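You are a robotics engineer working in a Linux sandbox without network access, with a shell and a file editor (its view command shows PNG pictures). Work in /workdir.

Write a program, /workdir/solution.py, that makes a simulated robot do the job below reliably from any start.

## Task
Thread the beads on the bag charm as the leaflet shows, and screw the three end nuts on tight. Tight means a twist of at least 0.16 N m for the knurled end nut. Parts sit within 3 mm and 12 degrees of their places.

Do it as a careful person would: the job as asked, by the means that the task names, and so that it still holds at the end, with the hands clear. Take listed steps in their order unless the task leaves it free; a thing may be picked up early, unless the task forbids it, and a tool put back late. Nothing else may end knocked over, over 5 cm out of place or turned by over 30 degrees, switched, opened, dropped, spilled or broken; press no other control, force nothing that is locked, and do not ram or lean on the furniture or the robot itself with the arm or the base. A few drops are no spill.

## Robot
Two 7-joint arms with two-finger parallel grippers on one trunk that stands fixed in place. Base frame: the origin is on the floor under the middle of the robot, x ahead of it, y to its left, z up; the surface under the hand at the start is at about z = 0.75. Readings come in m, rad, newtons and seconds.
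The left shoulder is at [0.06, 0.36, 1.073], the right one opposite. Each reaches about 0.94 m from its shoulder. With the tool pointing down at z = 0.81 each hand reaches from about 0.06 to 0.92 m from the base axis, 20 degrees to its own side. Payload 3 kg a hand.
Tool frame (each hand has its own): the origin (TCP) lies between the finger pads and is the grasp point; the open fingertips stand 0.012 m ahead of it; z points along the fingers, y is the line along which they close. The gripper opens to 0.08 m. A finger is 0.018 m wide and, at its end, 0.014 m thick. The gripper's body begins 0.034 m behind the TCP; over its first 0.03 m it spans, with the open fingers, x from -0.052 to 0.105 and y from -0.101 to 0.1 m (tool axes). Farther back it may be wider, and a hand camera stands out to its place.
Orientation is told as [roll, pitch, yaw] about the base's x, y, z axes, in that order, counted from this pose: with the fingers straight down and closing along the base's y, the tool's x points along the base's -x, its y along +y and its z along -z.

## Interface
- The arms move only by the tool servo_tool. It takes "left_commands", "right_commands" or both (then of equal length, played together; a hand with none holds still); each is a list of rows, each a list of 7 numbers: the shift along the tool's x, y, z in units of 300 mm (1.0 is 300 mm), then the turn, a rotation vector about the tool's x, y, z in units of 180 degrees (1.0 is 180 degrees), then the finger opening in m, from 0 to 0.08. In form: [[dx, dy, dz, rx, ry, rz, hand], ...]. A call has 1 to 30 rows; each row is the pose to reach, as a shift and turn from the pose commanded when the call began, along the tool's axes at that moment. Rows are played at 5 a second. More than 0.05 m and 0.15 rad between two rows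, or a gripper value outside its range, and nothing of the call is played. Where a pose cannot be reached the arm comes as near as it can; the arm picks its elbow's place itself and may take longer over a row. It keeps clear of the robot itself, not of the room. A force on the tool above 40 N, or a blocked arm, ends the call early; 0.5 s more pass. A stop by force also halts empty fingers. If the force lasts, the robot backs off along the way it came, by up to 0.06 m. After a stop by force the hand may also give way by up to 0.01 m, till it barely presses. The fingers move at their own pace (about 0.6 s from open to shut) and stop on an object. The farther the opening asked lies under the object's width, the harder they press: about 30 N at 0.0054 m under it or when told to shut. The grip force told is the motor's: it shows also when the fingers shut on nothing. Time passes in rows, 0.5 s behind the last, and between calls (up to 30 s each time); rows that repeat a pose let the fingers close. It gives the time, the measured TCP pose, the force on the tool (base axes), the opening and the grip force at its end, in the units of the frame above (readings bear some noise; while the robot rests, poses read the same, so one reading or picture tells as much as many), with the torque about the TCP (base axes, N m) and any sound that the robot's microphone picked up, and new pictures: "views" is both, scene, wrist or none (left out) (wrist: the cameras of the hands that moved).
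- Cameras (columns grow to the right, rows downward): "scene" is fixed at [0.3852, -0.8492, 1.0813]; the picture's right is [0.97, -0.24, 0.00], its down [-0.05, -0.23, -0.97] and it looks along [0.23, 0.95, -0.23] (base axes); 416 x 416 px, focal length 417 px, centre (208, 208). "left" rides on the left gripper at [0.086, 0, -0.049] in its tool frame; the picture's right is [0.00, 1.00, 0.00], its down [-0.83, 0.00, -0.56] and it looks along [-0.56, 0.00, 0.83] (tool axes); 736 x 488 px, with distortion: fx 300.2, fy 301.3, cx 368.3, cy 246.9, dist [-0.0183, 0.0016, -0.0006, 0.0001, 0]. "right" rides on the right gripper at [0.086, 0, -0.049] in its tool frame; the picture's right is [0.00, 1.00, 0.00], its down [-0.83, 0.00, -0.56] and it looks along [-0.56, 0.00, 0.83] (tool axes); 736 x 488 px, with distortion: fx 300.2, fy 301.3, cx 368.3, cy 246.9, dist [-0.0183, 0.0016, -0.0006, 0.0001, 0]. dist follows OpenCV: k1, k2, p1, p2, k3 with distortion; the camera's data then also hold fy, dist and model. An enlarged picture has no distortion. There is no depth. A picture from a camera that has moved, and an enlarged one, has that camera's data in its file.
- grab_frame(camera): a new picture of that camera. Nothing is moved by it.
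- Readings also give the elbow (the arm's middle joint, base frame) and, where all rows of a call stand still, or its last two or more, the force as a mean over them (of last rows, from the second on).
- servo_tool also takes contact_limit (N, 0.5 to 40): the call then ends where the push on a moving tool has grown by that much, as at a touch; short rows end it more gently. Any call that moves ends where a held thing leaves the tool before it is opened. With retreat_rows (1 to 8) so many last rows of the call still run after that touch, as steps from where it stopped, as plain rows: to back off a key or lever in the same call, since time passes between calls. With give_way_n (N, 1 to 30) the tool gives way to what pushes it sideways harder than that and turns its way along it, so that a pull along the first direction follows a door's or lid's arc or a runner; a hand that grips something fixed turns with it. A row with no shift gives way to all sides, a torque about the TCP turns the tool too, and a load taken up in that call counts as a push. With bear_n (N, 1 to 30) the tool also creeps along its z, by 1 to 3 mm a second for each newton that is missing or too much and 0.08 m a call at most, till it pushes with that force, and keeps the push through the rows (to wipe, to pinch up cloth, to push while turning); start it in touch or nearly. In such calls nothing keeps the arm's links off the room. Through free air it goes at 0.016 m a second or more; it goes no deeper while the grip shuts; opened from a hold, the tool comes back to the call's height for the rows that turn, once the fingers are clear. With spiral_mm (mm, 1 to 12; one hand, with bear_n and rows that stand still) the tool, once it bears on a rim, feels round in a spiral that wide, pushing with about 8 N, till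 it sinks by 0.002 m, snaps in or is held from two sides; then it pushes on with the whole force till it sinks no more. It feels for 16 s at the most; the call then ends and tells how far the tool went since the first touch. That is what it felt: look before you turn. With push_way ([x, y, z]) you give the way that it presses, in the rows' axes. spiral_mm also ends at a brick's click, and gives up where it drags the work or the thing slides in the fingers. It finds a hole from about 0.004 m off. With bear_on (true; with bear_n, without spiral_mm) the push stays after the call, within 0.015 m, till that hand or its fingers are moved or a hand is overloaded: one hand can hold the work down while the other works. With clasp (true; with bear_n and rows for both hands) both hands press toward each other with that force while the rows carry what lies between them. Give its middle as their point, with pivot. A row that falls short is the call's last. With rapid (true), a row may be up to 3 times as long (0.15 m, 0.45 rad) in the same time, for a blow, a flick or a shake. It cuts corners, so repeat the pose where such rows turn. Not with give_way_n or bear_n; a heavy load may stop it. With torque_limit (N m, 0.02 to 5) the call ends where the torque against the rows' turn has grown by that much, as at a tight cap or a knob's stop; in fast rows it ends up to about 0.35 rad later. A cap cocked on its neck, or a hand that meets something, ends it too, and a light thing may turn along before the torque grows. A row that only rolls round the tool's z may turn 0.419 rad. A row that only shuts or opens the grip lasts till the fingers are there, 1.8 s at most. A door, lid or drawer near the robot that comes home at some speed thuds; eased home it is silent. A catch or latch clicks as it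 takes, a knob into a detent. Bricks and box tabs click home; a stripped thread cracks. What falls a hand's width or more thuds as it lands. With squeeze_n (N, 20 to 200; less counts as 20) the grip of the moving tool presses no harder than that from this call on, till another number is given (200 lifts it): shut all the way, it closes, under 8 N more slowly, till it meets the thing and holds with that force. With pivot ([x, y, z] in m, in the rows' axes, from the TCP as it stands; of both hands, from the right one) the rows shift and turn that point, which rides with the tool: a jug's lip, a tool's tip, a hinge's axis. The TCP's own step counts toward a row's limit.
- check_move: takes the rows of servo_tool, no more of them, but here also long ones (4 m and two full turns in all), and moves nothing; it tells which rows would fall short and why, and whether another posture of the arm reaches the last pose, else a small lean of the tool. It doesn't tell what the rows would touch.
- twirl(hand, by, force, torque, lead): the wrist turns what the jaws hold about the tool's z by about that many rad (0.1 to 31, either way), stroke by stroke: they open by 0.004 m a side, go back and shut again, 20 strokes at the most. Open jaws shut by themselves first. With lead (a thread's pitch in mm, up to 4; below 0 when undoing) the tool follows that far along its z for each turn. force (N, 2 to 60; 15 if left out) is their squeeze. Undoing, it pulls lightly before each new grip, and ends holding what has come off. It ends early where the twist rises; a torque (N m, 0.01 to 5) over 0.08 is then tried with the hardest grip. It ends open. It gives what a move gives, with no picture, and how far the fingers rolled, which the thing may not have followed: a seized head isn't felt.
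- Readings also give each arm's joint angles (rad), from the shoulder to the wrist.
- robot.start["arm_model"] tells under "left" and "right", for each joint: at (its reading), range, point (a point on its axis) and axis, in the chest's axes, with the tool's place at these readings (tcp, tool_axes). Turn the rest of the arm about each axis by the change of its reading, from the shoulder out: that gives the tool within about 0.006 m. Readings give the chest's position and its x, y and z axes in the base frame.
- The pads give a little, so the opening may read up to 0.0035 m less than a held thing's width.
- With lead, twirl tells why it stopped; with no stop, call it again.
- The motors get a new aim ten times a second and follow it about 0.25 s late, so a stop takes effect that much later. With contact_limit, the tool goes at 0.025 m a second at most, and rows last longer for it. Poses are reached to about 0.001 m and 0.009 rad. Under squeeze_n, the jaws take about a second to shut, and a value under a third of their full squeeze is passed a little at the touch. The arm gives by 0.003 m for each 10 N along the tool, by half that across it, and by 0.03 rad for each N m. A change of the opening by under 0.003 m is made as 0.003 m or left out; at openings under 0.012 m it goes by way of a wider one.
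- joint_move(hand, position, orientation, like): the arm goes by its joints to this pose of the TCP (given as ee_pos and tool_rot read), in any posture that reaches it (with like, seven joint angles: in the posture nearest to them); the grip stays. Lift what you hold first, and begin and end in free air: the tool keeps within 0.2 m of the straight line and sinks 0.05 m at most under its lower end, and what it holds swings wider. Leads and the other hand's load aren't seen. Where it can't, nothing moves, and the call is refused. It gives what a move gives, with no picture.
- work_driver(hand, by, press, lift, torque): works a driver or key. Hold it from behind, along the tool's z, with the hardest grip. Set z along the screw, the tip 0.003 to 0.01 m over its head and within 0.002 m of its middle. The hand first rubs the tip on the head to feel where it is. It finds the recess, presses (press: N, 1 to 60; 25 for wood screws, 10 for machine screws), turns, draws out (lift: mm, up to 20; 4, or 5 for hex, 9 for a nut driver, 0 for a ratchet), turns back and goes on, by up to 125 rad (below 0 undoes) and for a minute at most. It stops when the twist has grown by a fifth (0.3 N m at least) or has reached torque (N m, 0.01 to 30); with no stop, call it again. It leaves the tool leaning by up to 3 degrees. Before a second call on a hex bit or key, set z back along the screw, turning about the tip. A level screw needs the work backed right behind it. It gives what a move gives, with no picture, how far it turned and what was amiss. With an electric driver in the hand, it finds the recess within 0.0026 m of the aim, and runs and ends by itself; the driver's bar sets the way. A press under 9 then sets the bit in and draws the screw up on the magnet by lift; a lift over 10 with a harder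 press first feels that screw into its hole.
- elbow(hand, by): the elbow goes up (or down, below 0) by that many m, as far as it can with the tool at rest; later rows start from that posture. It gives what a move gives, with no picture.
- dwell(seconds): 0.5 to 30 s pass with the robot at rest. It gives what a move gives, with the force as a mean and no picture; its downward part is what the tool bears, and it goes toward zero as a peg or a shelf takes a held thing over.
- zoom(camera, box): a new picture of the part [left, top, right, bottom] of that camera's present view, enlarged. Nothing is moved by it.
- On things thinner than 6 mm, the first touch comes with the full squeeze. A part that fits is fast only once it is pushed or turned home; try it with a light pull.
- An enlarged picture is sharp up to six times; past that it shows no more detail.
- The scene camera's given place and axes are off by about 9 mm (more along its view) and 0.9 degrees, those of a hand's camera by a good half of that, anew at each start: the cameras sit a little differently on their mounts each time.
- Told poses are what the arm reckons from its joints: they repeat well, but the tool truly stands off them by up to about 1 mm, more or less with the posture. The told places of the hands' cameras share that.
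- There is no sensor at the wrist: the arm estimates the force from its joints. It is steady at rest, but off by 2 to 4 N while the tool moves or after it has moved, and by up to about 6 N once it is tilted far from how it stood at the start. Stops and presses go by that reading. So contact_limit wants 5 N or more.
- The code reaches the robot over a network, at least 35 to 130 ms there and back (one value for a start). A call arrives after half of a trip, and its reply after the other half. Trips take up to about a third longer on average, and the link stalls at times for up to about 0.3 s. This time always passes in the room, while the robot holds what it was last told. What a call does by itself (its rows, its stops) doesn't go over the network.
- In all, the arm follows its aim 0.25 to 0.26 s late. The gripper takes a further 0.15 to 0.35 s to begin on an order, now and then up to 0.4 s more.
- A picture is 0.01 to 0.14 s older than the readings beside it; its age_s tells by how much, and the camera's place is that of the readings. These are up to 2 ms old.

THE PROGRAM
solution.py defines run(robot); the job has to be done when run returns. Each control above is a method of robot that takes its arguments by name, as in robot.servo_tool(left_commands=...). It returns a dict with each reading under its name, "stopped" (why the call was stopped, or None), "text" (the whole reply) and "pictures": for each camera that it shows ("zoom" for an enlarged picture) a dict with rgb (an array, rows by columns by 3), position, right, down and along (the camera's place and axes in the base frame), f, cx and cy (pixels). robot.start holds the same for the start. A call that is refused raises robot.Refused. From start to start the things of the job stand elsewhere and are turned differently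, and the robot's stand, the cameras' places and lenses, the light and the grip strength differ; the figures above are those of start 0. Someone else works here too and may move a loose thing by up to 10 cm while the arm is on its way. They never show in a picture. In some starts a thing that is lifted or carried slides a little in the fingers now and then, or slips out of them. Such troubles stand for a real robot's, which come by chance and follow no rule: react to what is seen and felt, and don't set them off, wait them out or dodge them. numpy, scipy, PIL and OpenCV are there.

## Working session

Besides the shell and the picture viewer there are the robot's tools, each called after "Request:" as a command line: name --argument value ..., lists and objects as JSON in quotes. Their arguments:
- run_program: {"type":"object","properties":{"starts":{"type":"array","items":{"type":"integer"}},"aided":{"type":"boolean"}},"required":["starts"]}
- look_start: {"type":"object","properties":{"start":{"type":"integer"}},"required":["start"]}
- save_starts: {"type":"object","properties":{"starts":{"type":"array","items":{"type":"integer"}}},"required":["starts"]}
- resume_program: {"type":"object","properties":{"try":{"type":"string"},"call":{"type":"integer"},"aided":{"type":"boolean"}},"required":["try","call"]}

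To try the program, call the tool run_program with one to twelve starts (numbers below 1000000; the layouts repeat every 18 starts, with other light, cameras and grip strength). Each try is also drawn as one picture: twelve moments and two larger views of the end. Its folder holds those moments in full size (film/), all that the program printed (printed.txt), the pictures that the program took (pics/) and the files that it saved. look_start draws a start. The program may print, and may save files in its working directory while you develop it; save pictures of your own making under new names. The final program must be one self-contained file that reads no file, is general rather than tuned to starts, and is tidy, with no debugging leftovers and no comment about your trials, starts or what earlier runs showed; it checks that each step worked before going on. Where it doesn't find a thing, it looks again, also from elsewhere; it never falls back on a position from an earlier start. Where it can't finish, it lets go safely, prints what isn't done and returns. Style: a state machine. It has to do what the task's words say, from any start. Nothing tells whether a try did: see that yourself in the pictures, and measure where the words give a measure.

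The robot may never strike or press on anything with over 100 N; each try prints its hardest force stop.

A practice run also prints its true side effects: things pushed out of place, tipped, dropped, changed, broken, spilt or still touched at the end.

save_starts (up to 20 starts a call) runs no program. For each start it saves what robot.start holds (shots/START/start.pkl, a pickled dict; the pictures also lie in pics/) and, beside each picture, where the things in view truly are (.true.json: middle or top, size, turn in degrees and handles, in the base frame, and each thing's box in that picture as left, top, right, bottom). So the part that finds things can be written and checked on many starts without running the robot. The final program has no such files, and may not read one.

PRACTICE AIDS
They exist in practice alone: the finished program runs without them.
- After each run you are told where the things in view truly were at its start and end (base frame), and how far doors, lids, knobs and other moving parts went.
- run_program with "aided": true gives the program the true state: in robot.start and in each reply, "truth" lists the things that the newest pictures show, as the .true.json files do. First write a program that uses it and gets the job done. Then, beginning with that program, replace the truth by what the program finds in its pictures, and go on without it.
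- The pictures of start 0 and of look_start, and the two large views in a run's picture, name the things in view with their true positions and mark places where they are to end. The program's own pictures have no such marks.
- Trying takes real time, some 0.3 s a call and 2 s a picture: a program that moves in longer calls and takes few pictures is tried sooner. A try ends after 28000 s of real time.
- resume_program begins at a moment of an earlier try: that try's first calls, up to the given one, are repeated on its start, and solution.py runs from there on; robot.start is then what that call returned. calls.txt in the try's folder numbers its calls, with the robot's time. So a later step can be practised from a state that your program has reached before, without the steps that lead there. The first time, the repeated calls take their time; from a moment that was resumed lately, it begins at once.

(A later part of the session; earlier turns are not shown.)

```bash
cd /workdir; sed -n 420,900p dev/sol.py
```

```text
    if not len(cells):
        return
    sight = view.sight(cells)[:, None]
    spokes = unit(np.cross(sight, circle(view.axes[:, 2], 20)))
    blur = round(view.pixels(0.7 * MM, cells.mean(axis=0)), 1)
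    scores = np.max([view.support(STRONG, blur, cells[:, None] + radius * spokes, np.cross(sight, spokes)).mean(axis=1)
                     for radius in (7.2 * MM, 8.6 * MM)], axis=0)
    at = view.project(cells)
    while scores.max() > 0.4:
        best = scores.argmax()
        centre = cells[best]
        if not scene.hides(centre, view.eye, 5 * MM):
            near = centre + grid(span(3 * MM, MM / 2), span(3 * MM, MM / 2), [0])
            kinds = sorted(kinds_by_colour(view, centre),
                           key=lambda kind: -part_support([view], SHARP, 0, SHAPES[kind], near, UP).max())
            yield Part(tuple(kinds), centre, UP, scores[best])
        scores[np.linalg.norm(at - at[best], axis=1) < view.pixels(14 * MM, centre)] = 0


def fit_pose(views, kind, centres, axes, tilting=False):
    """The best pose of a part near one of the centres and axes. The axis may swing round the vertical, or tilt too."""
    shape = SHAPES[kind]
    scores = np.array([part_support(views, OUTLINE, 0.5 * MM, shape, centres, axis) for axis in axes])
    which, where = np.unravel_index(scores.argmax(), scores.shape)

    def axis_of(x):
        return turn(x[3] * UP) @ unit(axes[which] + x[4:].sum() * UP)

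    best = np.r_[centres[where], 0, [0] * tilting]
    for blur in (0.3 * MM, 0.15 * MM):
        best, score = climb(lambda x: part_support(views, OUTLINE, blur, shape, x[None, :3], axis_of(x))[0],
                            best, blur * np.array([1.5, 1.5, 1.5, 250, 400])[:len(best)], 150 + 100 * tilting)
    return Part((kind,), best[:3], axis_of(best), score)


def fit_part(views, kind, near):
    """The best pose for a part of this kind near a point, be it upright, upside down, lying or tilted."""
    ends = [UP, -UP] if kind == 'nut' else [UP]
    fits = []
    for axes in [[end] for end in ends] + [[heading(15 * DEG * k) for k in range(12 * len(ends))]]:
        heights = np.array([TABLE_TOP, BOARD_TOP, PLATE_TOP]) + SHAPES[kind].extent(axes[0], -UP)
        centres = near * LEVEL + grid(span(15 * MM, 1.25 * MM), span(15 * MM, 1.25 * MM), heights)
        fits.append(fit_pose(views, kind, centres, axes))
    best = max(fits, key=lambda part: part.score)
    if best.score > 0.9:
        return best
    axes = [np.sin(tilt * DEG) * heading(30 * DEG * k) + np.cos(tilt * DEG) * end
            for end in ends for tilt in (22, 42, 65) for k in range(12)]
    tilted = fit_pose(views, kind, best.centre + grid(*[span(3 * MM, MM)] * 3), axes, tilting=True)
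    return max(best, tilted._replace(score=tilted.score - 0.15), key=lambda part: part.score)


def measure_part(views, guess):
    """The part that close views show near a guess."""
    def best_of(kinds):
        fits = sorted((fit_part(views, kind, guess.centre) for kind in kinds), key=lambda fit: fit.score)
        metal = np.mean([streakiness(view, fits[-1].centre) for view in views])
        return max(fits, key=lambda fit: fit.score + metal * (fit.kind == 'nut'))

    part = best_of(guess.kinds)
    kinds = kinds_by_colour(views[0], part.centre)
    return part if set(kinds) <= set(guess.kinds) and part.kind in kinds else best_of(kinds)


def find_tip(views, guess, reach):
    """The tip of a brass pin within reach of a guess whose height is about right, and the fit's score."""
    def support(tips, blur):
        scores = []
        for view in views:
            points, tangents, _ = PIN_TIP.edges(UP, view.sight(guess))
            bare = points[:, 2] > -5.5 * MM
            pixels = round(view.pixels(blur, guess))
            scores.append(view.support(YELLOW, pixels, tips[:, None] + points[bare], tangents[bare]).mean(axis=1))
        return np.mean(scores, axis=0) - 0.01 * ((tips[:, 2] - guess[2]) / MM) ** 2

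    tips = guess + grid(span(reach, MM / 2), span(reach, MM / 2), span(MM * (len(views) - 1), MM / 2))
    best = tips[support(tips, 0.3 * MM).argmax()]
    return climb(lambda tip: support(tip[None], 0.1 * MM)[0], best, [0.2 * MM] * 3)


def find_on_pin(view, kind, tip, heights):
    """The part of this kind that a picture shows on a pin, with its centre at one of the heights."""
    sideways = unit(np.cross(view.sight(tip), UP))
    centres = tip * LEVEL + grid(span(3 * MM, MM / 2), heights) @ np.array([sideways, UP])
    scores = part_support([view], OUTLINE, 0.2 * MM, SHAPES[kind], centres, UP)
    return Part((kind,), centres[scores.argmax()], UP, scores.max())


def find_in_hand(view, arm):
    """The held part as a picture shows it, in the tool's frame. Its distance from the camera is not seen."""
    at, axes = arm.measured()
    part = arm.held.out_of(at, axes)
    slide = np.cross(view.sight(part.centre), axes[:, 1])
    shifts = grid(span(7 * MM, MM / 4), span(MM, MM / 2))
    centres = part.centre + shifts @ np.array([slide, axes[:, 1]])
    fits = []
    for tilt in span(30 * DEG, 5 * DEG):
        axis = turn(tilt * axes[:, 1]) @ part.axis
        scores = part_support([view], OUTLINE, 0.2 * MM, part.shape, centres, axis)
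        scores -= 0.2 * abs(tilt) + 0.025 * np.abs(shifts[:, 0]) / MM
        fits.append(part._replace(centre=centres[scores.argmax()], axis=axis, score=scores.max()))
    return max(fits, key=lambda fit: fit.score).into(at, axes)


# ---------------------------------------------------------------- the arms

def finger_points(gap):
    """Points on the two fingers, in the tool's frame."""
    x, y, z, side = grid((-1, 0, 1), (0, 0.5, 1), (12, 9, 6, 3, 0, -5, -11, -18, -26), (-1, 1)).T
    wide, thick = np.interp(z, (-26, 0), (10.5, 8.7)), np.interp(z, (-26, -5), (25.5, 14.3))
    return MM * np.stack([x * wide, side * (gap / 2 / MM + y * thick), z], axis=1)


# Spheres (x, y, z, radius) that cover the gripper's body, its camera and the wrist, in the tool's frame.
HAND_SPHERES = MM * np.vstack([
    grid((-21, 0, 21), span(102, 12.75), [-34], [3]), grid((-32, 32), span(102, 12.75), (-55, -95), [3]),
    grid((-52, -40), (-16, 0, 16), (-45, -82), [3]),
    *[grid([x], (-13, 0, 13), [z], [3]) for x, z in ((93, -48), (110, -69), (91, -82), (75, -62))],
    [(45, 0, -87, 10), (57, 0, -82, 10), (68, 0, -76, 10), (0, 0, -135, 52), (0, 0, -205, 60)]])


class Arm:
    """One arm with its gripper and camera."""

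    def __init__(self, robot, name, side):
        self.robot, self.name, self.side = robot, name, side
        self.reading = robot.start
        chest_axes = np.array(robot.start['chest axes'])
        self.shoulder = np.array(robot.start['chest position']) + np.array([0.06, 0.36 * side, 0]) @ chest_axes
        self.home = Pose(np.array([0.40, 0.36 * side, 1.04]), 0.0, 0.0)
        self.pose, self.aim = self.home, None
        self.gap = min(self.opening, 0.08)
        self.held = None
        self.start_afresh()
        picture = robot.start['pictures'][name]
        self.size = np.array(picture['rgb'].shape[1::-1])
        self.correction = np.zeros(3), np.eye(3)
        self.mount = self.in_tool(self.view_of(picture))

    # -- readings

    @property
    def opening(self):
        return self.reading[self.name + '_finger_gap']

    @property
    def empty(self):
        return self.held is None or self.opening < 7 * MM

    def measured(self):
        spin = Rotation.from_euler('xyz', self.reading[self.name + '_tool_rot']).as_matrix()
        return np.array(self.reading[self.name + '_ee_pos']), spin * [-1, 1, -1]

    def start_afresh(self):
        """Take the measured pose for the one that the arm has been told."""
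        at, axes = self.aim = self.measured()
        yaw = self.pose.yaw + wrapped(np.arctan2(-axes[0, 1], axes[1, 1]) - self.pose.yaw)
        self.pose = Pose(at, yaw, np.arctan2(axes[:, 2] @ heading(yaw), -axes[2, 2]))

    def holds(self, kind, askew=False):
        """Whether the opening fits such a part, gripped squarely by its sides or any other way."""
        shape = SHAPES[kind]
        least, most = (shape.half - MM / 2, shape.radius + 1.5 * MM) if askew else (shape.radius, shape.radius)
        return 2 * least - 2.4 * MM < self.opening < 2 * most + 0.3 * MM

    # -- reach

    def azimuth(self, point):
        return np.arctan2(point[1] - self.shoulder[1], point[0] - self.shoulder[0])

    def twist(self, pose):
        """The wrist's roll; it is positive where the camera swings out to the arm's own side."""
        return -self.side * (pose.yaw - self.azimuth(pose.at))

    def wrist(self, pose):
        axis = pose.axes[:, 2]
        flange = pose.at - 0.207 * axis
        out = flange - self.shoulder
        return flange - 0.088 * unit(out - (out @ axis) * axis)

    def stretch(self, pose):
        return np.linalg.norm(self.wrist(pose) - self.shoulder)

    def strain(self, pose):
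        """A cost for taking this pose; it is infinite where the arm cannot."""
        stretch, twist = self.stretch(pose), self.twist(pose)
        if stretch > MOST_REACH or not -1.65 < twist < 3.3:
            return np.inf
        return 250 * max(0.0, stretch - 0.703) + 0.2 * abs(twist - 0.5)

    # -- motion

    def play(self, rows, goal, **limits):
        """Play rows (shift, turn, opening) that end at the goal pose. Tells whether they were cut short."""
        rows = [[float(value) for value in (*shift / 0.3, *spin / np.pi, gap)] for shift, spin, gap in rows]
        self.reading = self.robot.servo_tool(**{self.name + '_commands': rows}, **limits)
        self.pose, self.gap = goal, rows[-1][-1]
        if self.reading['stopped']:
            self.start_afresh()
            return True
        # The joints stick a little, so only a share of a small miss is put down to the aim.
        at, axes = self.measured()
        miss, tilt = at - goal.at, rotation_vector(axes @ goal.axes.T)
        self.aim = (at - 0.75 * np.clip(miss, -0.6 * MM, 0.6 * MM),
                    turn(-0.75 * np.clip(tilt, -0.007, 0.007)) @ axes)
        return False

    def follow(self, poses, **limits):
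        """Go through the poses, one a row. Tells whether the arm was stopped."""
        for first in range(0, len(poses), 18):
            some = poses[first:first + 18]
            at, axes = self.aim
            rows = [((pose.at - at) @ axes, rotation_vector(axes.T @ pose.axes), self.gap) for pose in some]
            shift, spin, gap = rows[0]
            count = int(max(np.linalg.norm(shift) / 0.048, np.linalg.norm(spin) / 0.145)) + 1
            lead_in = [(shift * k / count, spin * k / count, gap) for k in range(1, count)]
            if self.play(lead_in + rows, some[-1], **limits):
                return True
        return False

    def move(self, *goals, step=45 * MM):
        """Go straight from goal to goal through free air and come to rest at the last."""
        for _ in range(3):
            poses = [pose for a, b in zip((self.pose, *goals), goals) for pose in a.toward(b, step)]
            if self.follow(poses + poses[-1:]):
                raise Setback(f"the {self.name} arm was stopped: {self.reading['stopped']}")
            at, axes = self.measured()
            goals = goals[-1:]
            if (np.linalg.norm(at - self.pose.at) < 1.8 * MM
                    and np.linalg.norm(rotation_vector(axes.T @ self.pose.axes)) < 0.025):
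                return
        raise Setback(f'the {self.name} arm falls short of its aim')

    def lower(self, height, step=1.5 * MM):
        """Go straight down to a height or till something is touched. Tells how much of the way is left."""
        goal = self.pose.at_height(height)
        stopped = self.follow(self.pose.toward(goal, step), contact_limit=7)
        reached = goal.at_height(self.measured()[0][2])
        if stopped or reached.at[2] > height + MM:
            # A touch too light for a stop shows as a miss, and the arm is then still told the goal.
            self.pose, self.aim = reached, ((reached if stopped else goal).at, goal.axes)
        return reached.at[2] - height

    def rise(self, by):
        self.move(self.pose.shifted(by * UP), step=20 * MM)

    def raise_elbow(self):
        """Bring the elbow back up if it has swung aside, where it could meet a wall or the table."""
        way = unit(self.wrist(self.pose) - self.shoulder)
        out = np.array(self.reading[self.name + '_elbow']) - self.shoulder
        if abs(unit(out - (out @ way) * way) @ unit(np.cross(way, UP))) > np.sin(12 * DEG):
            self.reading = self.robot.elbow(hand=self.name, by=0.3)
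            self.start_afresh()

    def set_fingers(self, gap, squeeze=SQUEEZE):
        aim, still = self.aim, np.zeros(3)
        self.play([(still, still, gap)], self.pose, squeeze_n=squeeze)
        self.aim = aim

    def stroke(self, goal, gap):
        """Open, swing back by a stroke, grip again and roll clockwise by a stroke, to end at the goal."""
        at, axes = self.aim
        still, shift = np.zeros(3), (goal.at - at) @ axes
        back = goal.yaw + STROKE - self.pose.yaw
        count = int(np.ceil(abs(back) / 0.418))
        rows = [(still, still, gap)] + [(still, -back * UP * (k + 1) / count, gap) for k in range(count)]
        rows += [(shift, -back * UP, gap)] + [(shift, (STROKE * k / 4 - back) * UP, 0.0) for k in range(5)]
        if self.play(rows, goal, squeeze_n=SQUEEZE):
            raise Setback(f"the {self.name} arm was stopped: {self.reading['stopped']}")

    def tighten(self, torque):
        """Turn what is between the fingers a little. Tells whether it resisted with that torque."""
        self.reading = self.robot.twirl(hand=self.name, by=1.2, force=60, torque=torque)
        self.gap = self.opening
        self.start_afresh()
        return 'torque asked for' in (self.reading['stopped'] or '')

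    # -- camera

    def view_of(self, picture):
        told = Rotation.from_matrix(np.array([picture[way] for way in ('right', 'down', 'along')]).T).as_matrix()
        shift, spin = self.correction
        return View(picture, np.array(picture['position']) + told @ shift, told @ spin)

    def in_tool(self, view):
        at, axes = self.measured()
        view.eye, view.axes = (view.eye - at) @ axes, axes.T @ view.axes
        return view

    def zoom(self, middle, width):
        half = self.size * width / self.size[0] / 2
        middle = np.clip(middle, half, self.size - half)
        box = [int(value) for value in (*(middle - half), *(middle + half))]
        return self.view_of(self.robot.zoom(camera=self.name, box=box)['pictures']['zoom'])

    def look_at(self, point, enlargement):
        at, axes = self.measured()
        return self.zoom(self.mount.project((point - at) @ axes), self.size[0] / enlargement)

    def eye(self, pose):
        return pose.at + pose.axes @ self.mount.eye

    def calibrate(self):
        """Find how the camera really sits, from where it sees the finger pads. Tells whether that worked."""
        self.correction = np.zeros(3), np.eye(3)
        views, gaps = [], []
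        for gap in (60 * MM, 25 * MM):
            self.set_fingers(gap)
            views.append(self.in_tool(self.zoom(self.size * [0.5, 1], 400)))
            gaps.append(self.opening)
        shift, spin, score = fit_pads(views, gaps)
        told = views[0]
        self.mount.eye, self.mount.axes = (told.eye - shift) @ spin, spin.T @ told.axes
        self.correction = (self.mount.eye - told.eye) @ told.axes, told.axes.T @ self.mount.axes
        return score > 0.6


# ---------------------------------------------------------------- what stands where

class Scene:
    """The board with the charm in its fixture, the leaflet behind it and the loose parts."""

    def __init__(self, board, leaflet):
        self.board, self.leaflet = board, leaflet
        self.parts = []

    @property
    def yaw(self):
        return self.board[2]

    @property
    def axes(self):
        return turn(self.yaw * UP)

    def shift(self, by):
        """Correct the places that were found from afar by what a close look has shown."""
        self.board, self.leaflet = self.board + by, self.leaflet + np.r_[by, 0]

    def to_base(self, points):
        return self.board * LEVEL + np.asarray(points) @ self.axes.T

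    def to_board(self, points):
        return (points - self.board * LEVEL) @ self.axes

    def tip(self, pin):
        return self.to_base([PIN_SET_BACK, PIN_SPACING * pin, PIN_TOPS[pin]])

    def ground(self, step):
        """Points on the board and on the table round it."""
        points = grid(span(0.27, step), span(0.42, step), [TABLE_TOP])
        points[np.all(np.abs(points[:, :2]) < BOARD_HALF, axis=1), 2] = BOARD_TOP
        return self.to_base(points)

    def block(self, middle, half, top, rounding=0.0):
        return Box(self.to_base([*middle, top - 0.5]), np.array([*half, 0.5]), self.axes, rounding)

    def plate(self):
        return self.block((PIN_SET_BACK, 0), PLATE_HALF + MM / 2, PLATE_TOP)

    def surface(self, part):
        """The height of what a part rests on, wholly or in part."""
        if self.plate().distance(part.centre * LEVEL + BOARD_TOP * UP) < 3 * MM:
            return PLATE_TOP
        well_inside = np.all(np.abs(self.to_board(part.centre)[:2]) < BOARD_HALF - 5 * MM)
        return BOARD_TOP if well_inside or part.bottom > (TABLE_TOP + BOARD_TOP) / 2 else TABLE_TOP

    def uprights(self):
        """The bar with its ring, the fixture's posts, the pins with all that goes on them, and the leaflet."""
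        x, y, yaw, lean = self.leaflet
        axes = turn(yaw * UP) @ turn([0, lean, 0])
        half = np.array([0.1, LEAFLET_HALF_WIDTH, LEAFLET_HEIGHT / 2])
        return [self.block((PIN_SET_BACK, 0), (8 * MM, 31 * MM), BAR_TOP, 2 * MM),
                *[self.block((PIN_SET_BACK, 44 * MM * side), (13 * MM, 13 * MM), BAR_TOP, 2 * MM) for side in (-1, 1)],
                *[self.block((PIN_SET_BACK, PIN_SPACING * pin), (0, 0), top - 3 * MM, 11 * MM)
                  for pin, top in PIN_TOPS.items()],
                Box(np.array([x, y, TABLE_TOP]) + axes @ (half * [1, 0, 1]), half, axes, 6 * MM)]

    def hides(self, point, eye, margin):
        ray = point + np.linspace(0, 1, 100)[:, None] * (eye - point)
        return any(box.distance(ray).min() < margin for box in self.uprights())

    def obstacles(self, spared=None):
        """All that a hand may meet, but for the part that it goes for."""
        board = self.block((0, 0), BOARD_HALF, BOARD_TOP)
        if spared is not None and self.surface(spared) == TABLE_TOP:
            # A part that lies so close to the board shows best where its edge is.
            local = self.to_board(spared.centre)[:2]
            beyond = np.abs(local) - BOARD_HALF
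            edge = beyond.argmax()
            outward = np.sign(local[edge]) * self.axes[:, edge]
            space = beyond[edge] - spared.shape.extent(spared.axis, -outward)
            board = board._replace(centre=board.centre + (space - np.clip(space - 2 * MM, 0, None)) * outward)
        others = [Box(part.centre, np.zeros(3), np.eye(3), 11 * MM) for part in self.parts if part is not spared]
        return [self.block((0, 0), (1, 1), TABLE_TOP), board, self.plate(), *self.uprights(), *others]

    def trespass(self, pose):
        """How far the hand reaches out, low down, over the table to the sides, where other things stand."""
        points = self.to_board(pose.at + HAND_SPHERES[:, :3] @ pose.axes.T)
        return max(0.0, np.minimum(np.abs(points[:, 1]) - 0.38, TABLE_TOP + 0.1 - points[:, 2]).max())


def clearance(obstacles, arm, pose, gap, floor=0.0):
    """The least room round the hand. The surface at height floor does not count against the fingers."""
    fingers = pose.at + finger_points(gap) @ pose.axes.T
    body = np.vstack([pose.at + HAND_SPHERES[:, :3] @ pose.axes.T, arm.wrist(pose)])
    radii = np.r_[HAND_SPHERES[:, 3], 0.065]
    near = [box for box in obstacles if box.distance(pose.at) < 0.33]
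    return min([1.0] + [(box.distance(body) - radii).min() for box in near]
               + [box.distance(fingers).min() for box in near if box.top > floor + MM])


# ---------------------------------------------------------------- planning

Grasp = namedtuple('Grasp', 'arm pose direct')


def cheapest(options, further_cost):
    """The best of the options (cost, plan), where each plan bears a further cost that is slow to reckon."""
    best, lowest = None, np.inf
    for cost, plan in sorted(options, key=lambda option: option[0]):
        if cost >= lowest:
            break
        cost += further_cost(plan)
        if cost < lowest:
            best, lowest = plan, cost
    return best


def crowding(scene, obstacles, arm, pose, gap, floor=0.0):
    """A cost for the want of room round the hand; it is infinite where it would touch."""
    room = clearance(obstacles, arm, pose, gap, floor)
    if room < 0.8 * MM:
        return np.inf
    return 3 * max(0.0, 4 - room / MM) + 300 * scene.trespass(pose)


def yaws_for(arm, point, first, step):
    """The yaws, a step apart, to which the wrist can turn."""
    return [yaw for yaw in first + span(2 * np.pi, step) if -1.65 < arm.twist(Pose(point, yaw, 0.0)) < 3.3]


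def open_gap(kind):
    return 2 * SHAPES[kind].radius + FINGER_PLAY


def finger_drop(lean):
    """How far the fingers' lowest corner lies under the TCP."""
    return FINGERTIP * np.cos(lean) + PAD_HALF * abs(np.sin(lean))


def release_lean(held):
    """The lean at which to set a held part down, and the quarter turns from upright that it then has left."""
    upright_at = np.arctan2(-held.axis[0], -held.axis[2])
    alike = 1 if held.kind == 'nut' else 2
    for quarters in (0, 1, -1, 2):
        wanted = wrapped(alike * (upright_at + quarters * np.pi / 2)) / alike
        lean = np.clip(wanted, *LOW_LEANS)
        if abs(lean - wanted) < 21 * DEG:
            break
    return lean, abs(quarters)


def pin_poses(scene, arm, step):
    """The pose over a pin's tip, with the fingers turned away from the next pin, and two poses beside it."""
    twist = np.pi / 2 + STROKE / 2 if step.kind == 'nut' and arm.side < 0 else 50 * DEG
    over = Pose(scene.tip(step.pin) + 24 * MM * UP, scene.yaw - arm.side * twist, 0.0)
    beside = [over.shifted(over.axes @ (MM * np.array([0, way * 38, -25]))) for way in (1, -1)]
    return over, sorted(beside, key=arm.stretch)


def serves(scene, arm, step):
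    over, beside = pin_poses(scene, arm, step)
    return max(arm.stretch(over), arm.stretch(beside[0])) < 0.706


def plan_grasp(scene, arms, part, step, failed):
    """The best way to take a part. It is direct if the part can go straight to its pin from there."""
    gap, floor = open_gap(part.kind), scene.surface(part)
    bottom = max(part.bottom, floor - MM)
    height = 3 * MM if part.kind == 'nut' else 1.3 * MM
    first = scene.yaw if part.standing else np.arctan2(part.axis[1], part.axis[0])
```

```bash
cd /workdir; sed -n 900,1374p dev/sol.py
```

```text
    first = scene.yaw if part.standing else np.arctan2(part.axis[1], part.axis[0])
    options = []
    for arm in arms:
        at_hand = np.linalg.norm(arm.pose.at - part.centre) < 0.15
        serving = serves(scene, arm, step)
        for yaw, lean in itertools.product(yaws_for(arm, part.centre, first, 15 * DEG), np.arange(-45, 41, 5) * DEG):
            centred = Pose(part.centre, yaw, lean).at_height(bottom + height + finger_drop(lean))
            held = part.into(centred.at, centred.axes)
            # An askew grip only serves to move a lying part to where there is room for a square one.
            turns = 4 + abs(np.sin(2 * (yaw - first))) if held.askew else release_lean(held)[1]
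            cost = arm.strain(centred) + 2 * abs(lean) + 10 * turns
            cost += 0.5 * abs(yaw - arm.pose.yaw) if at_hand else 1
            cost += 6 * sum(old.arm is arm and abs(old.pose.yaw - yaw) + abs(old.pose.lean - lean) < 0.2
                            for old in failed)
            for shift in span(6 * MM, MM) if cost < np.inf else ():
                pose = centred.shifted(shift * heading(yaw))
                x, _, z = (part.centre - pose.at) @ pose.axes
                depth = min(PAD_HALF - abs(x), FINGERTIP - z)
                direct = serving and part.axis[2] > 0.99 and abs(lean) < DEG and abs(x) < MM / 2
                if depth > 2.2 * MM:
                    shallow = 3 * max(0.0, 4 - depth / MM) + 0.05 * abs(x) / MM
                    options.append((cost + shallow + (0 if direct else 10), Grasp(arm, pose, direct)))
    obstacles = scene.obstacles(part)
    sag = (floor - bottom) * UP
    return cheapest(options, lambda plan: crowding(scene, obstacles, plan.arm, plan.pose.shifted(sag), gap, floor))


def plan_views(scene, arms, part, grasp, swing):
    """An arm and two poses from which it sees a part closely, if possible a swing away from the grasp's yaw."""
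    options = []
    for arm in arms:
        for yaw, lean in itertools.product(yaws_for(arm, part.centre, scene.yaw, 15 * DEG),
                                           np.array([0, -15, 15, -30]) * DEG):
            aimed = Pose(part.centre, yaw, lean)
            poses = [aimed.shifted(-aimed.axes @ (MM * np.array([28, way * 20, 68]))) for way in (1, -1)]
            cost = max(arm.strain(pose) for pose in poses) + 4 * abs(lean + 0.05)
            if grasp:
                cost += abs(abs(yaw - grasp.pose.yaw) - swing) if arm is grasp.arm else 5
            options.append((cost, (arm, poses)))
    obstacles = scene.obstacles()

    def further_cost(plan):
        arm, poses = plan
        if any(scene.hides(part.centre, arm.eye(pose), 7 * MM) or clearance(obstacles, arm, pose, 30 * MM) < 5 * MM
               for pose in poses):
            return np.inf
        return 300 * max(scene.trespass(pose) for pose in poses)

    return cheapest(options, further_cost)


def plan_set_down(scene, arms, arm, step):
    """A pose that sets the held part on a free spot of the board, handy for its next grasp."""
    lean, quarters = release_lean(arm.held)
    takers = [other for other in arms if serves(scene, other, step)]
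    obstacles = scene.obstacles()
    options = []
    for spot in scene.to_base(grid(span(0.1, 0.025), span(0.25, 0.025), [BOARD_TOP])):
        room = min(box.distance(spot + 7 * MM * UP) for box in obstacles if box.top > BOARD_TOP + MM)
        far = min([np.linalg.norm(spot - taker.shoulder) for taker in ([arm] if quarters else takers)], default=0)
        cost = (200 * max(0.0, 0.05 - room) + 100 * max(0.0, far - (0.66 if quarters else 0.8))
                + 4 * np.linalg.norm(spot - arm.pose.at))
        for yaw in yaws_for(arm, spot, scene.yaw, 30 * DEG) if room > 22 * MM else ():
            pose = Pose(spot, yaw, lean)
            part = arm.held.out_of(pose.at, pose.axes)
            pose = pose.shifted(max(spot[2] - part.bottom, finger_drop(lean)) * UP - (part.centre - spot) * LEVEL)
            options.append((cost + arm.strain(pose) + 0.3 * abs(yaw - arm.pose.yaw), pose))

    def further_cost(pose):
        # A part that is left lying is taken again with the hand leaning the other way.
        poses = [pose] + [pose._replace(lean=LOW_LEANS[0]).shifted(3 * MM * UP)] * bool(quarters)
        return sum(crowding(scene, obstacles, arm, one, open_gap(arm.held.kind), BOARD_TOP) for one in poses)

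    return cheapest(options, further_cost)


# ---------------------------------------------------------------- the job

class Job:
    """The state machine. Each state is a method that returns the next state, or None at the end."""

    MOST_SETBACKS, MOST_SEARCHES, MOST_GRASPS, MOST_TIGHTENINGS = 10, 8, 14, 8

    # Where the left hand stands (x, y, z, lean); the right hand mirrors it.
    CALIBRATION_POSES = ((0.36, 0.30, 0.95, -30 * DEG), (0.34, 0.24, 0.90, -38 * DEG), (0.40, 0.44, 1.0, -35 * DEG))
    SURVEY_POSES = ((0.56, 0.18, 1.08, 0.0), (0.50, 0.26, 1.14, 0.0), (0.60, 0.16, 1.14, -8 * DEG))
    # The same, counted from the middle of the board.
    LOOKOUTS = ((-0.06, 0.17, 1.06, -10 * DEG), (-0.01, 0.07, 1.03, -15 * DEG), (-0.12, 0.27, 1.02, -5 * DEG))
    TILES = grid((195, 541), (129, 285))

    def __init__(self, robot):
        self.robot = robot
        self.arms = [Arm(robot, 'left', 1), Arm(robot, 'right', -1)]
        self.scene = self.part = None
        self.todo, self.unfinished = list(STEPS), []
        self.mirages = []
        self.surveys = 0
        self.begin_step()

    def begin_step(self):
        self.setbacks = self.searches = self.grasps = self.strokes = self.tightenings = 0
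        self.tip, self.tight = None, False
        self.failed = []

    @property
    def step(self):
        return self.todo[0]

    def run(self):
        state = self.calibrate
        while state:
            try:
                state = state()
            except (Setback, self.robot.Refused) as trouble:
                print(f'Setback: {trouble}')
                self.setbacks += 1
                state = self.recover if self.setbacks <= self.MOST_SETBACKS else self.give_up

    # -- getting about

    def travel(self, arm, goal):
        """Go to a pose in free air, by the lowest way that is clear."""
        if np.linalg.norm(goal.at - arm.pose.at) > 0.1:
            arm.raise_elbow()
        obstacles = self.scene.obstacles() if self.scene else []
        gap = max(arm.gap, arm.opening)

        def room(pose):
            return clearance(obstacles, arm, pose, gap)

        wanted = min(12 * MM, room(arm.pose) - MM, room(goal) - MM)
        routes = [[end.at_height(height) for end in (arm.pose, goal) if end.at[2] < height] + [goal]
                  for height in (0.0, 0.86, 0.92, 0.98, 1.05)]
        if np.linalg.norm(goal.at - arm.pose.at) > 0.1:
            routes = routes[1:]
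        for route in routes:
            if all(room(pose) > wanted for a, b in zip([arm.pose] + route, route) for pose in a.toward(b, 20 * MM)):
                break
        arm.move(*route)

    def park(self, arm):
        if not arm.pose.near(arm.home):
            self.travel(arm, arm.home)

    def use(self, arm):
        """Work with this arm, the other being out of the way."""
        self.arm = arm
        for other in self.arms:
            if other is not arm:
                self.park(other)

    def let_go(self):
        self.arm.set_fingers(np.clip(self.arm.opening + FINGER_PLAY + MM, 15 * MM, 0.08))
        self.arm.held = None

    # -- finding things

    def calibrate(self):
        for arm in self.arms:
            for x, y, z, lean in self.CALIBRATION_POSES:
                self.travel(arm, Pose(np.array([x, y * arm.side, z]), 0.0, lean))
                if arm.calibrate():
                    break
            else:
                raise Setback(f'the {arm.name} camera does not show the finger pads')
        return self.survey

    def survey(self):
        x, y, z, lean = self.SURVEY_POSES[self.surveys % len(self.SURVEY_POSES)]
        self.surveys += 1
        views = []
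        for arm in self.arms:
            self.use(arm)
            arm.gap = 0.08
            self.travel(arm, Pose(np.array([x, y * arm.side, z]), 0.0, lean))
            views.append(arm.zoom(arm.size / 2, arm.size[0]))
        board, score = find_board(views)
        if score < 0.3:
            raise Setback('the work board is not seen')
        leaflet, score = find_leaflet(views, board)
        if score < 0.45:
            raise Setback('the leaflet is not seen')
        self.scene = Scene(board, leaflet)
        return self.locate

    def locate(self):
        self.use(min(self.arms, key=lambda arm: arm.stretch(pin_poses(self.scene, arm, self.step)[0])))
        self.arm.gap = 15 * MM
        self.reach_over_tip()
        return self.search

    def reach_over_tip(self):
        """Measure the tip of this step's pin from two sides and end with the hand over it."""
        arm, scene, pin = self.arm, self.scene, self.step.pin
        guess = scene.tip(pin)
        over, beside = pin_poses(scene, arm, self.step)
        for pose in beside:
            self.travel(arm, pose)
            first = arm.look_at(guess, 5)
            tip, score = find_tip([first], guess, 14 * MM)
            if score > 0.45:
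                self.tip = tip if arm.held else None
                arm.move(over.shifted((tip - guess) * LEVEL))
                tip, score = find_tip([first, arm.look_at(tip, 6)], tip * LEVEL + guess[2] * UP, 3 * MM)
            if score > 0.45:
                scene.shift((tip - guess) * LEVEL)
                return tip
        raise Setback(f'the tip of the {PIN_NAMES[pin]} pin is not seen')

    def search(self):
        if self.searches >= self.MOST_SEARCHES:
            print(f'No {self.step.kind} part that can be taken was found.')
            return self.give_up
        scene = self.scene
        x, y, z, lean = self.LOOKOUTS[self.searches % len(self.LOOKOUTS)]
        self.searches += 1
        views = []
        for arm in sorted(self.arms, key=lambda arm: arm is not self.arm):
            self.use(arm)
            lookout = Pose(scene.to_base([x, y * arm.side, z]), scene.yaw, lean)
            while arm.stretch(lookout) > 0.68:
                lookout = lookout.shifted(0.01 * unit(arm.shoulder - lookout.at))
            arm.gap = 0.08
            self.travel(arm, lookout)
            views += [arm.zoom(middle, 390) for middle in self.TILES]
        scene.parts = []
        for part in sorted((part for view in views for part in spot_parts(view, scene)), key=lambda p: -p.score):
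            if all(np.linalg.norm((part.centre - other.centre) * LEVEL) > 16 * MM for other in scene.parts):
                scene.parts.append(part)
        return self.choose

    def letdowns(self, part):
        """How often nothing could be taken where this part seems to be."""
        return sum(np.linalg.norm(part.centre - mirage) < 15 * MM for mirage in self.mirages)

    def choose(self):
        pin, kind = self.step

        def doubt(part):
            return (2 * self.letdowns(part) + part.kinds.index(kind) + 8 * max(0.0, 0.6 - part.score)
                    + np.linalg.norm(part.centre - self.scene.to_base([0, 0.15 * pin, BOARD_TOP])))

        likely = [part for part in self.scene.parts if kind in part.kinds and self.letdowns(part) <= self.searches]
        if not likely:
            return self.search
        self.part = min(likely, key=doubt)
        return self.inspect

    def inspect(self):
        scene, guess = self.scene, self.part
        grasp = plan_grasp(scene, self.arms, guess, self.step, self.failed)
        plan = plan_views(scene, self.arms, guess, grasp, swing=0.7 * (self.letdowns(guess) % 4))
        if plan is None:
            self.mirages.append(guess.centre)
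            return self.choose
        arm, poses = plan
        self.use(arm)
        arm.gap = 30 * MM
        views = []
        for pose in poses:
            self.travel(arm, pose)
            views.append(arm.look_at(guess.centre, 4.5))
        part = measure_part(views, guess)
        if part.score < 0.56 or part.bottom < scene.surface(part) - 6 * MM:
            self.mirages.append(guess.centre)
            return self.search
        self.part = part
        scene.parts = [other for other in scene.parts
                       if other is not guess and np.linalg.norm(other.centre - part.centre) > 13 * MM] + [part]
        return self.pick if part.kind == self.step.kind else self.choose

    # -- handling a part

    def pick(self):
        scene, part = self.scene, self.part
        if self.grasps >= self.MOST_GRASPS:
            return self.give_up
        self.grasps += 1
        grasp = plan_grasp(scene, self.arms, part, self.step, self.failed)
        if grasp is None:
            self.mirages.append(part.centre)
            return self.choose
        arm, pose, direct = grasp
        self.failed.append(grasp)
        self.use(arm)
        arm.gap = open_gap(part.kind)
        self.travel(arm, pose.shifted(25 * MM * UP))
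        arm.lower(pose.at[2] + 4 * MM, step=4 * MM)
        if arm.pose.at[2] > pose.at[2] + 5 * MM or arm.lower(pose.at[2]) > 2 * MM:
            raise Setback('the fingers came down on something')
        arm.set_fingers(0.0)
        held = part.into(*arm.measured())
        if not arm.holds(held.kind, held.askew):
            self.mirages.append(part.centre)
            raise Setback(f'the fingers did not close on the {part.kind} part')
        arm.held = held._replace(centre=held.centre * [1, 0, 1])
        scene.parts = [other for other in scene.parts if other is not part]
        arm.rise(25 * MM)
        self.check_grip()
        self.failed.pop()
        return self.align if direct else self.set_down

    def check_grip(self):
        held = self.arm.held
        if not self.arm.holds(held.kind, held.askew):
            raise Setback(f'the {held.kind} part has slipped')

    def set_down(self):
        arm, self.tip = self.arm, None
        pose = plan_set_down(self.scene, self.arms, arm, self.step)
        if pose is None:
            raise Setback('there is no free spot on the board')
        self.travel(arm, pose.shifted(20 * MM * UP))
        if arm.empty:
            raise Setback(f'the {arm.held.kind} part has slipped out')
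        arm.lower(pose.at[2] + 8 * MM, step=4 * MM)
        arm.lower(pose.at[2] - MM / 2)
        part = arm.held.out_of(*arm.measured())
        self.let_go()
        arm.rise(25 * MM)
        self.part = part._replace(centre=part.centre * LEVEL + (BOARD_TOP + part.shape.half) * UP)
        self.scene.parts.append(self.part)
        return self.inspect

    def align(self):
        arm = self.arm
        self.tip = self.reach_over_tip()
        self.check_grip()
        seen = find_in_hand(arm.look_at(arm.held.out_of(*arm.measured()).centre, 6), arm)
        slid = np.linalg.norm(seen.centre - arm.held.centre) > 2.5 * MM or seen.axis @ arm.held.axis < np.cos(22 * DEG)
        # Where new grasps keep looking wrong, the picture may deceive, and feeling for the pin decides.
        if slid and self.setbacks < 4:
            raise Setback(f'the {seen.kind} part has slid in the fingers')
        return self.seat if self.step.kind == 'nut' else self.thread

    def feel_for_pin(self, centre_height, slack):
        """Lower the held part over the tip till its centre is at that height, give or take the slack."""
        arm = self.arm
        axes = arm.pose.axes
        offset = axes @ arm.held.centre
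        for shift in FEELING_SHIFTS:
            above = self.tip + shift * axes[:, 0] + (arm.held.shape.half + 3 * MM) * UP - offset
            arm.move(arm.pose._replace(at=above), step=5 * MM)
            left = arm.lower(centre_height - offset[2])
            self.check_grip()
            if left < slack:
                return left
            arm.move(arm.pose.at_height(above[2]), step=5 * MM)
        raise Setback(f'the {arm.held.kind} part does not go onto the pin')

    def thread(self):
        arm = self.arm
        self.feel_for_pin(self.tip[2] - arm.held.shape.half - 2 * MM, arm.held.shape.half)
        self.let_go()
        return self.confirm

    def screwing_pose(self):
        """The pose in which a stroke on the nut ends."""
        return Pose(self.tip + 8.5 * MM * UP, self.scene.yaw - self.arm.side * np.pi / 2 - STROKE / 2, 0.0)

    def seat(self):
        arm = self.arm
        if self.feel_for_pin(self.tip[2] + THREAD_LENGTH - 3 * MM, 7.2 * MM) < MM / 2:
            raise Setback('the nut does not meet the pin')
        # The thread takes hold at once: from here on the hand must open before it rises.
        arm.held = None
        start = arm.pose.shifted(-MM / 2 * UP)
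        arm.follow([start] + start.toward(start._replace(yaw=self.screwing_pose().yaw)))
        self.strokes = int(2 * np.pi * THREAD_LENGTH / THREAD_PITCH / STROKE)
        return self.screw

    def screw(self):
        arm = self.arm
        while self.strokes:
            self.strokes -= 1
            arm.stroke(self.screwing_pose(), NUT_GAP)
            if not arm.holds('nut'):
                raise Setback('the nut is not between the fingers')
        return self.tighten

    def nut_resists(self, torque):
        """Take a new hold of the nut and turn it on. Tells whether the twist rose to that torque."""
        arm, pose = self.arm, self.screwing_pose()
        arm.set_fingers(open_gap('nut'), FULL_SQUEEZE)
        pose = pose._replace(yaw=pose.yaw + 0.9 * STROKE)
        arm.move(pose.at_height(arm.pose.at[2]), pose, step=8 * MM)
        return arm.tighten(torque)

    def tighten(self):
        self.tightenings += 1
        if self.tightenings <= self.MOST_TIGHTENINGS:
            self.tight = self.nut_resists(FULL_TORQUE)
            if not self.tight and not self.nut_resists(SEAT_TORQUE):
                self.strokes = max(self.strokes, 6)
                return self.screw
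            self.tight = self.tight or any(self.nut_resists(torque) for torque in LESSER_TORQUES)
            if self.tight:
                return self.confirm
        print(f'The nut on the {PIN_NAMES[self.step.pin]} pin is not felt to come tight.')
        self.unfinished.append(self.step)
        self.come_free()
        return self.advance

    def confirm(self):
        arm, (pin, kind) = self.arm, self.step
        below = sum(2 * SHAPES[step.kind].half for step in STEPS[:-len(self.todo)] if step.pin == pin)
        place = self.tip + (BAR_TOP + below + SHAPES[kind].half - PIN_TOPS[pin]) * UP
        above = arm.pose._replace(at=self.tip + 40 * MM * UP)
        arm.move(arm.pose.at_height(above.at[2]), step=20 * MM)
        others = [above._replace(yaw=self.scene.yaw - arm.side * twist * DEG) for twist in (20, 60, 0)]
        for pose in [above] + others:
            if not pose.near(arm.pose):
                arm.move(pose)
            heights = place[2] + span(5 * MM, MM / 2) + (2 * MM if kind == 'nut' else 0)
            found = find_on_pin(arm.look_at(place, 4.5), kind, self.tip, heights)
            if found.score > 0.36:
                break
        else:
            self.tip = None
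            raise Setback(f'the {kind} part is not on the {PIN_NAMES[pin]} pin')
        home = found.centre[2] - place[2] < 0.7 * THREAD_LENGTH
        return self.tighten if kind == 'nut' and not (self.tight and home) else self.advance

    def advance(self):
        self.todo.pop(0)
        self.begin_step()
        return self.choose if self.todo else self.finish

    # -- endings and trouble

    def come_free(self):
        """End up in free air with an empty hand."""
        arm = self.arm
        if arm.empty:
            self.let_go()
        if arm.pose.at[2] < 0.9:
            arm.rise(25 * MM)
        if arm.held is not None:
            self.set_down()

    def recover(self):
        self.come_free()
        if self.tip is not None:
            return self.confirm
        if not self.surveys:
            return self.calibrate
        return self.survey if self.scene is None or self.setbacks % 3 == 0 else self.search

    def finish(self):
        for arm in self.arms:
            self.attempt(lambda: self.park(arm))
        undone = [f'{kind} on the {PIN_NAMES[pin]} pin' for pin, kind in self.unfinished + self.todo]
        print('Not done: ' + ', '.join(undone) if undone else 'All beads are threaded and the end nuts are tight.')

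    def give_up(self):
        for _ in range(3):
            if self.attempt(self.come_free):
                break
        else:
            self.attempt(self.let_go)
        return self.finish

    def attempt(self, action):
        """Do something without letting a setback end the job. Tells whether it went well."""
        try:
            action()
        except (Setback, self.robot.Refused) as trouble:
            print(f'Setback: {trouble}')
            return False
        return True


def run(robot):
    Job(robot).run()
```

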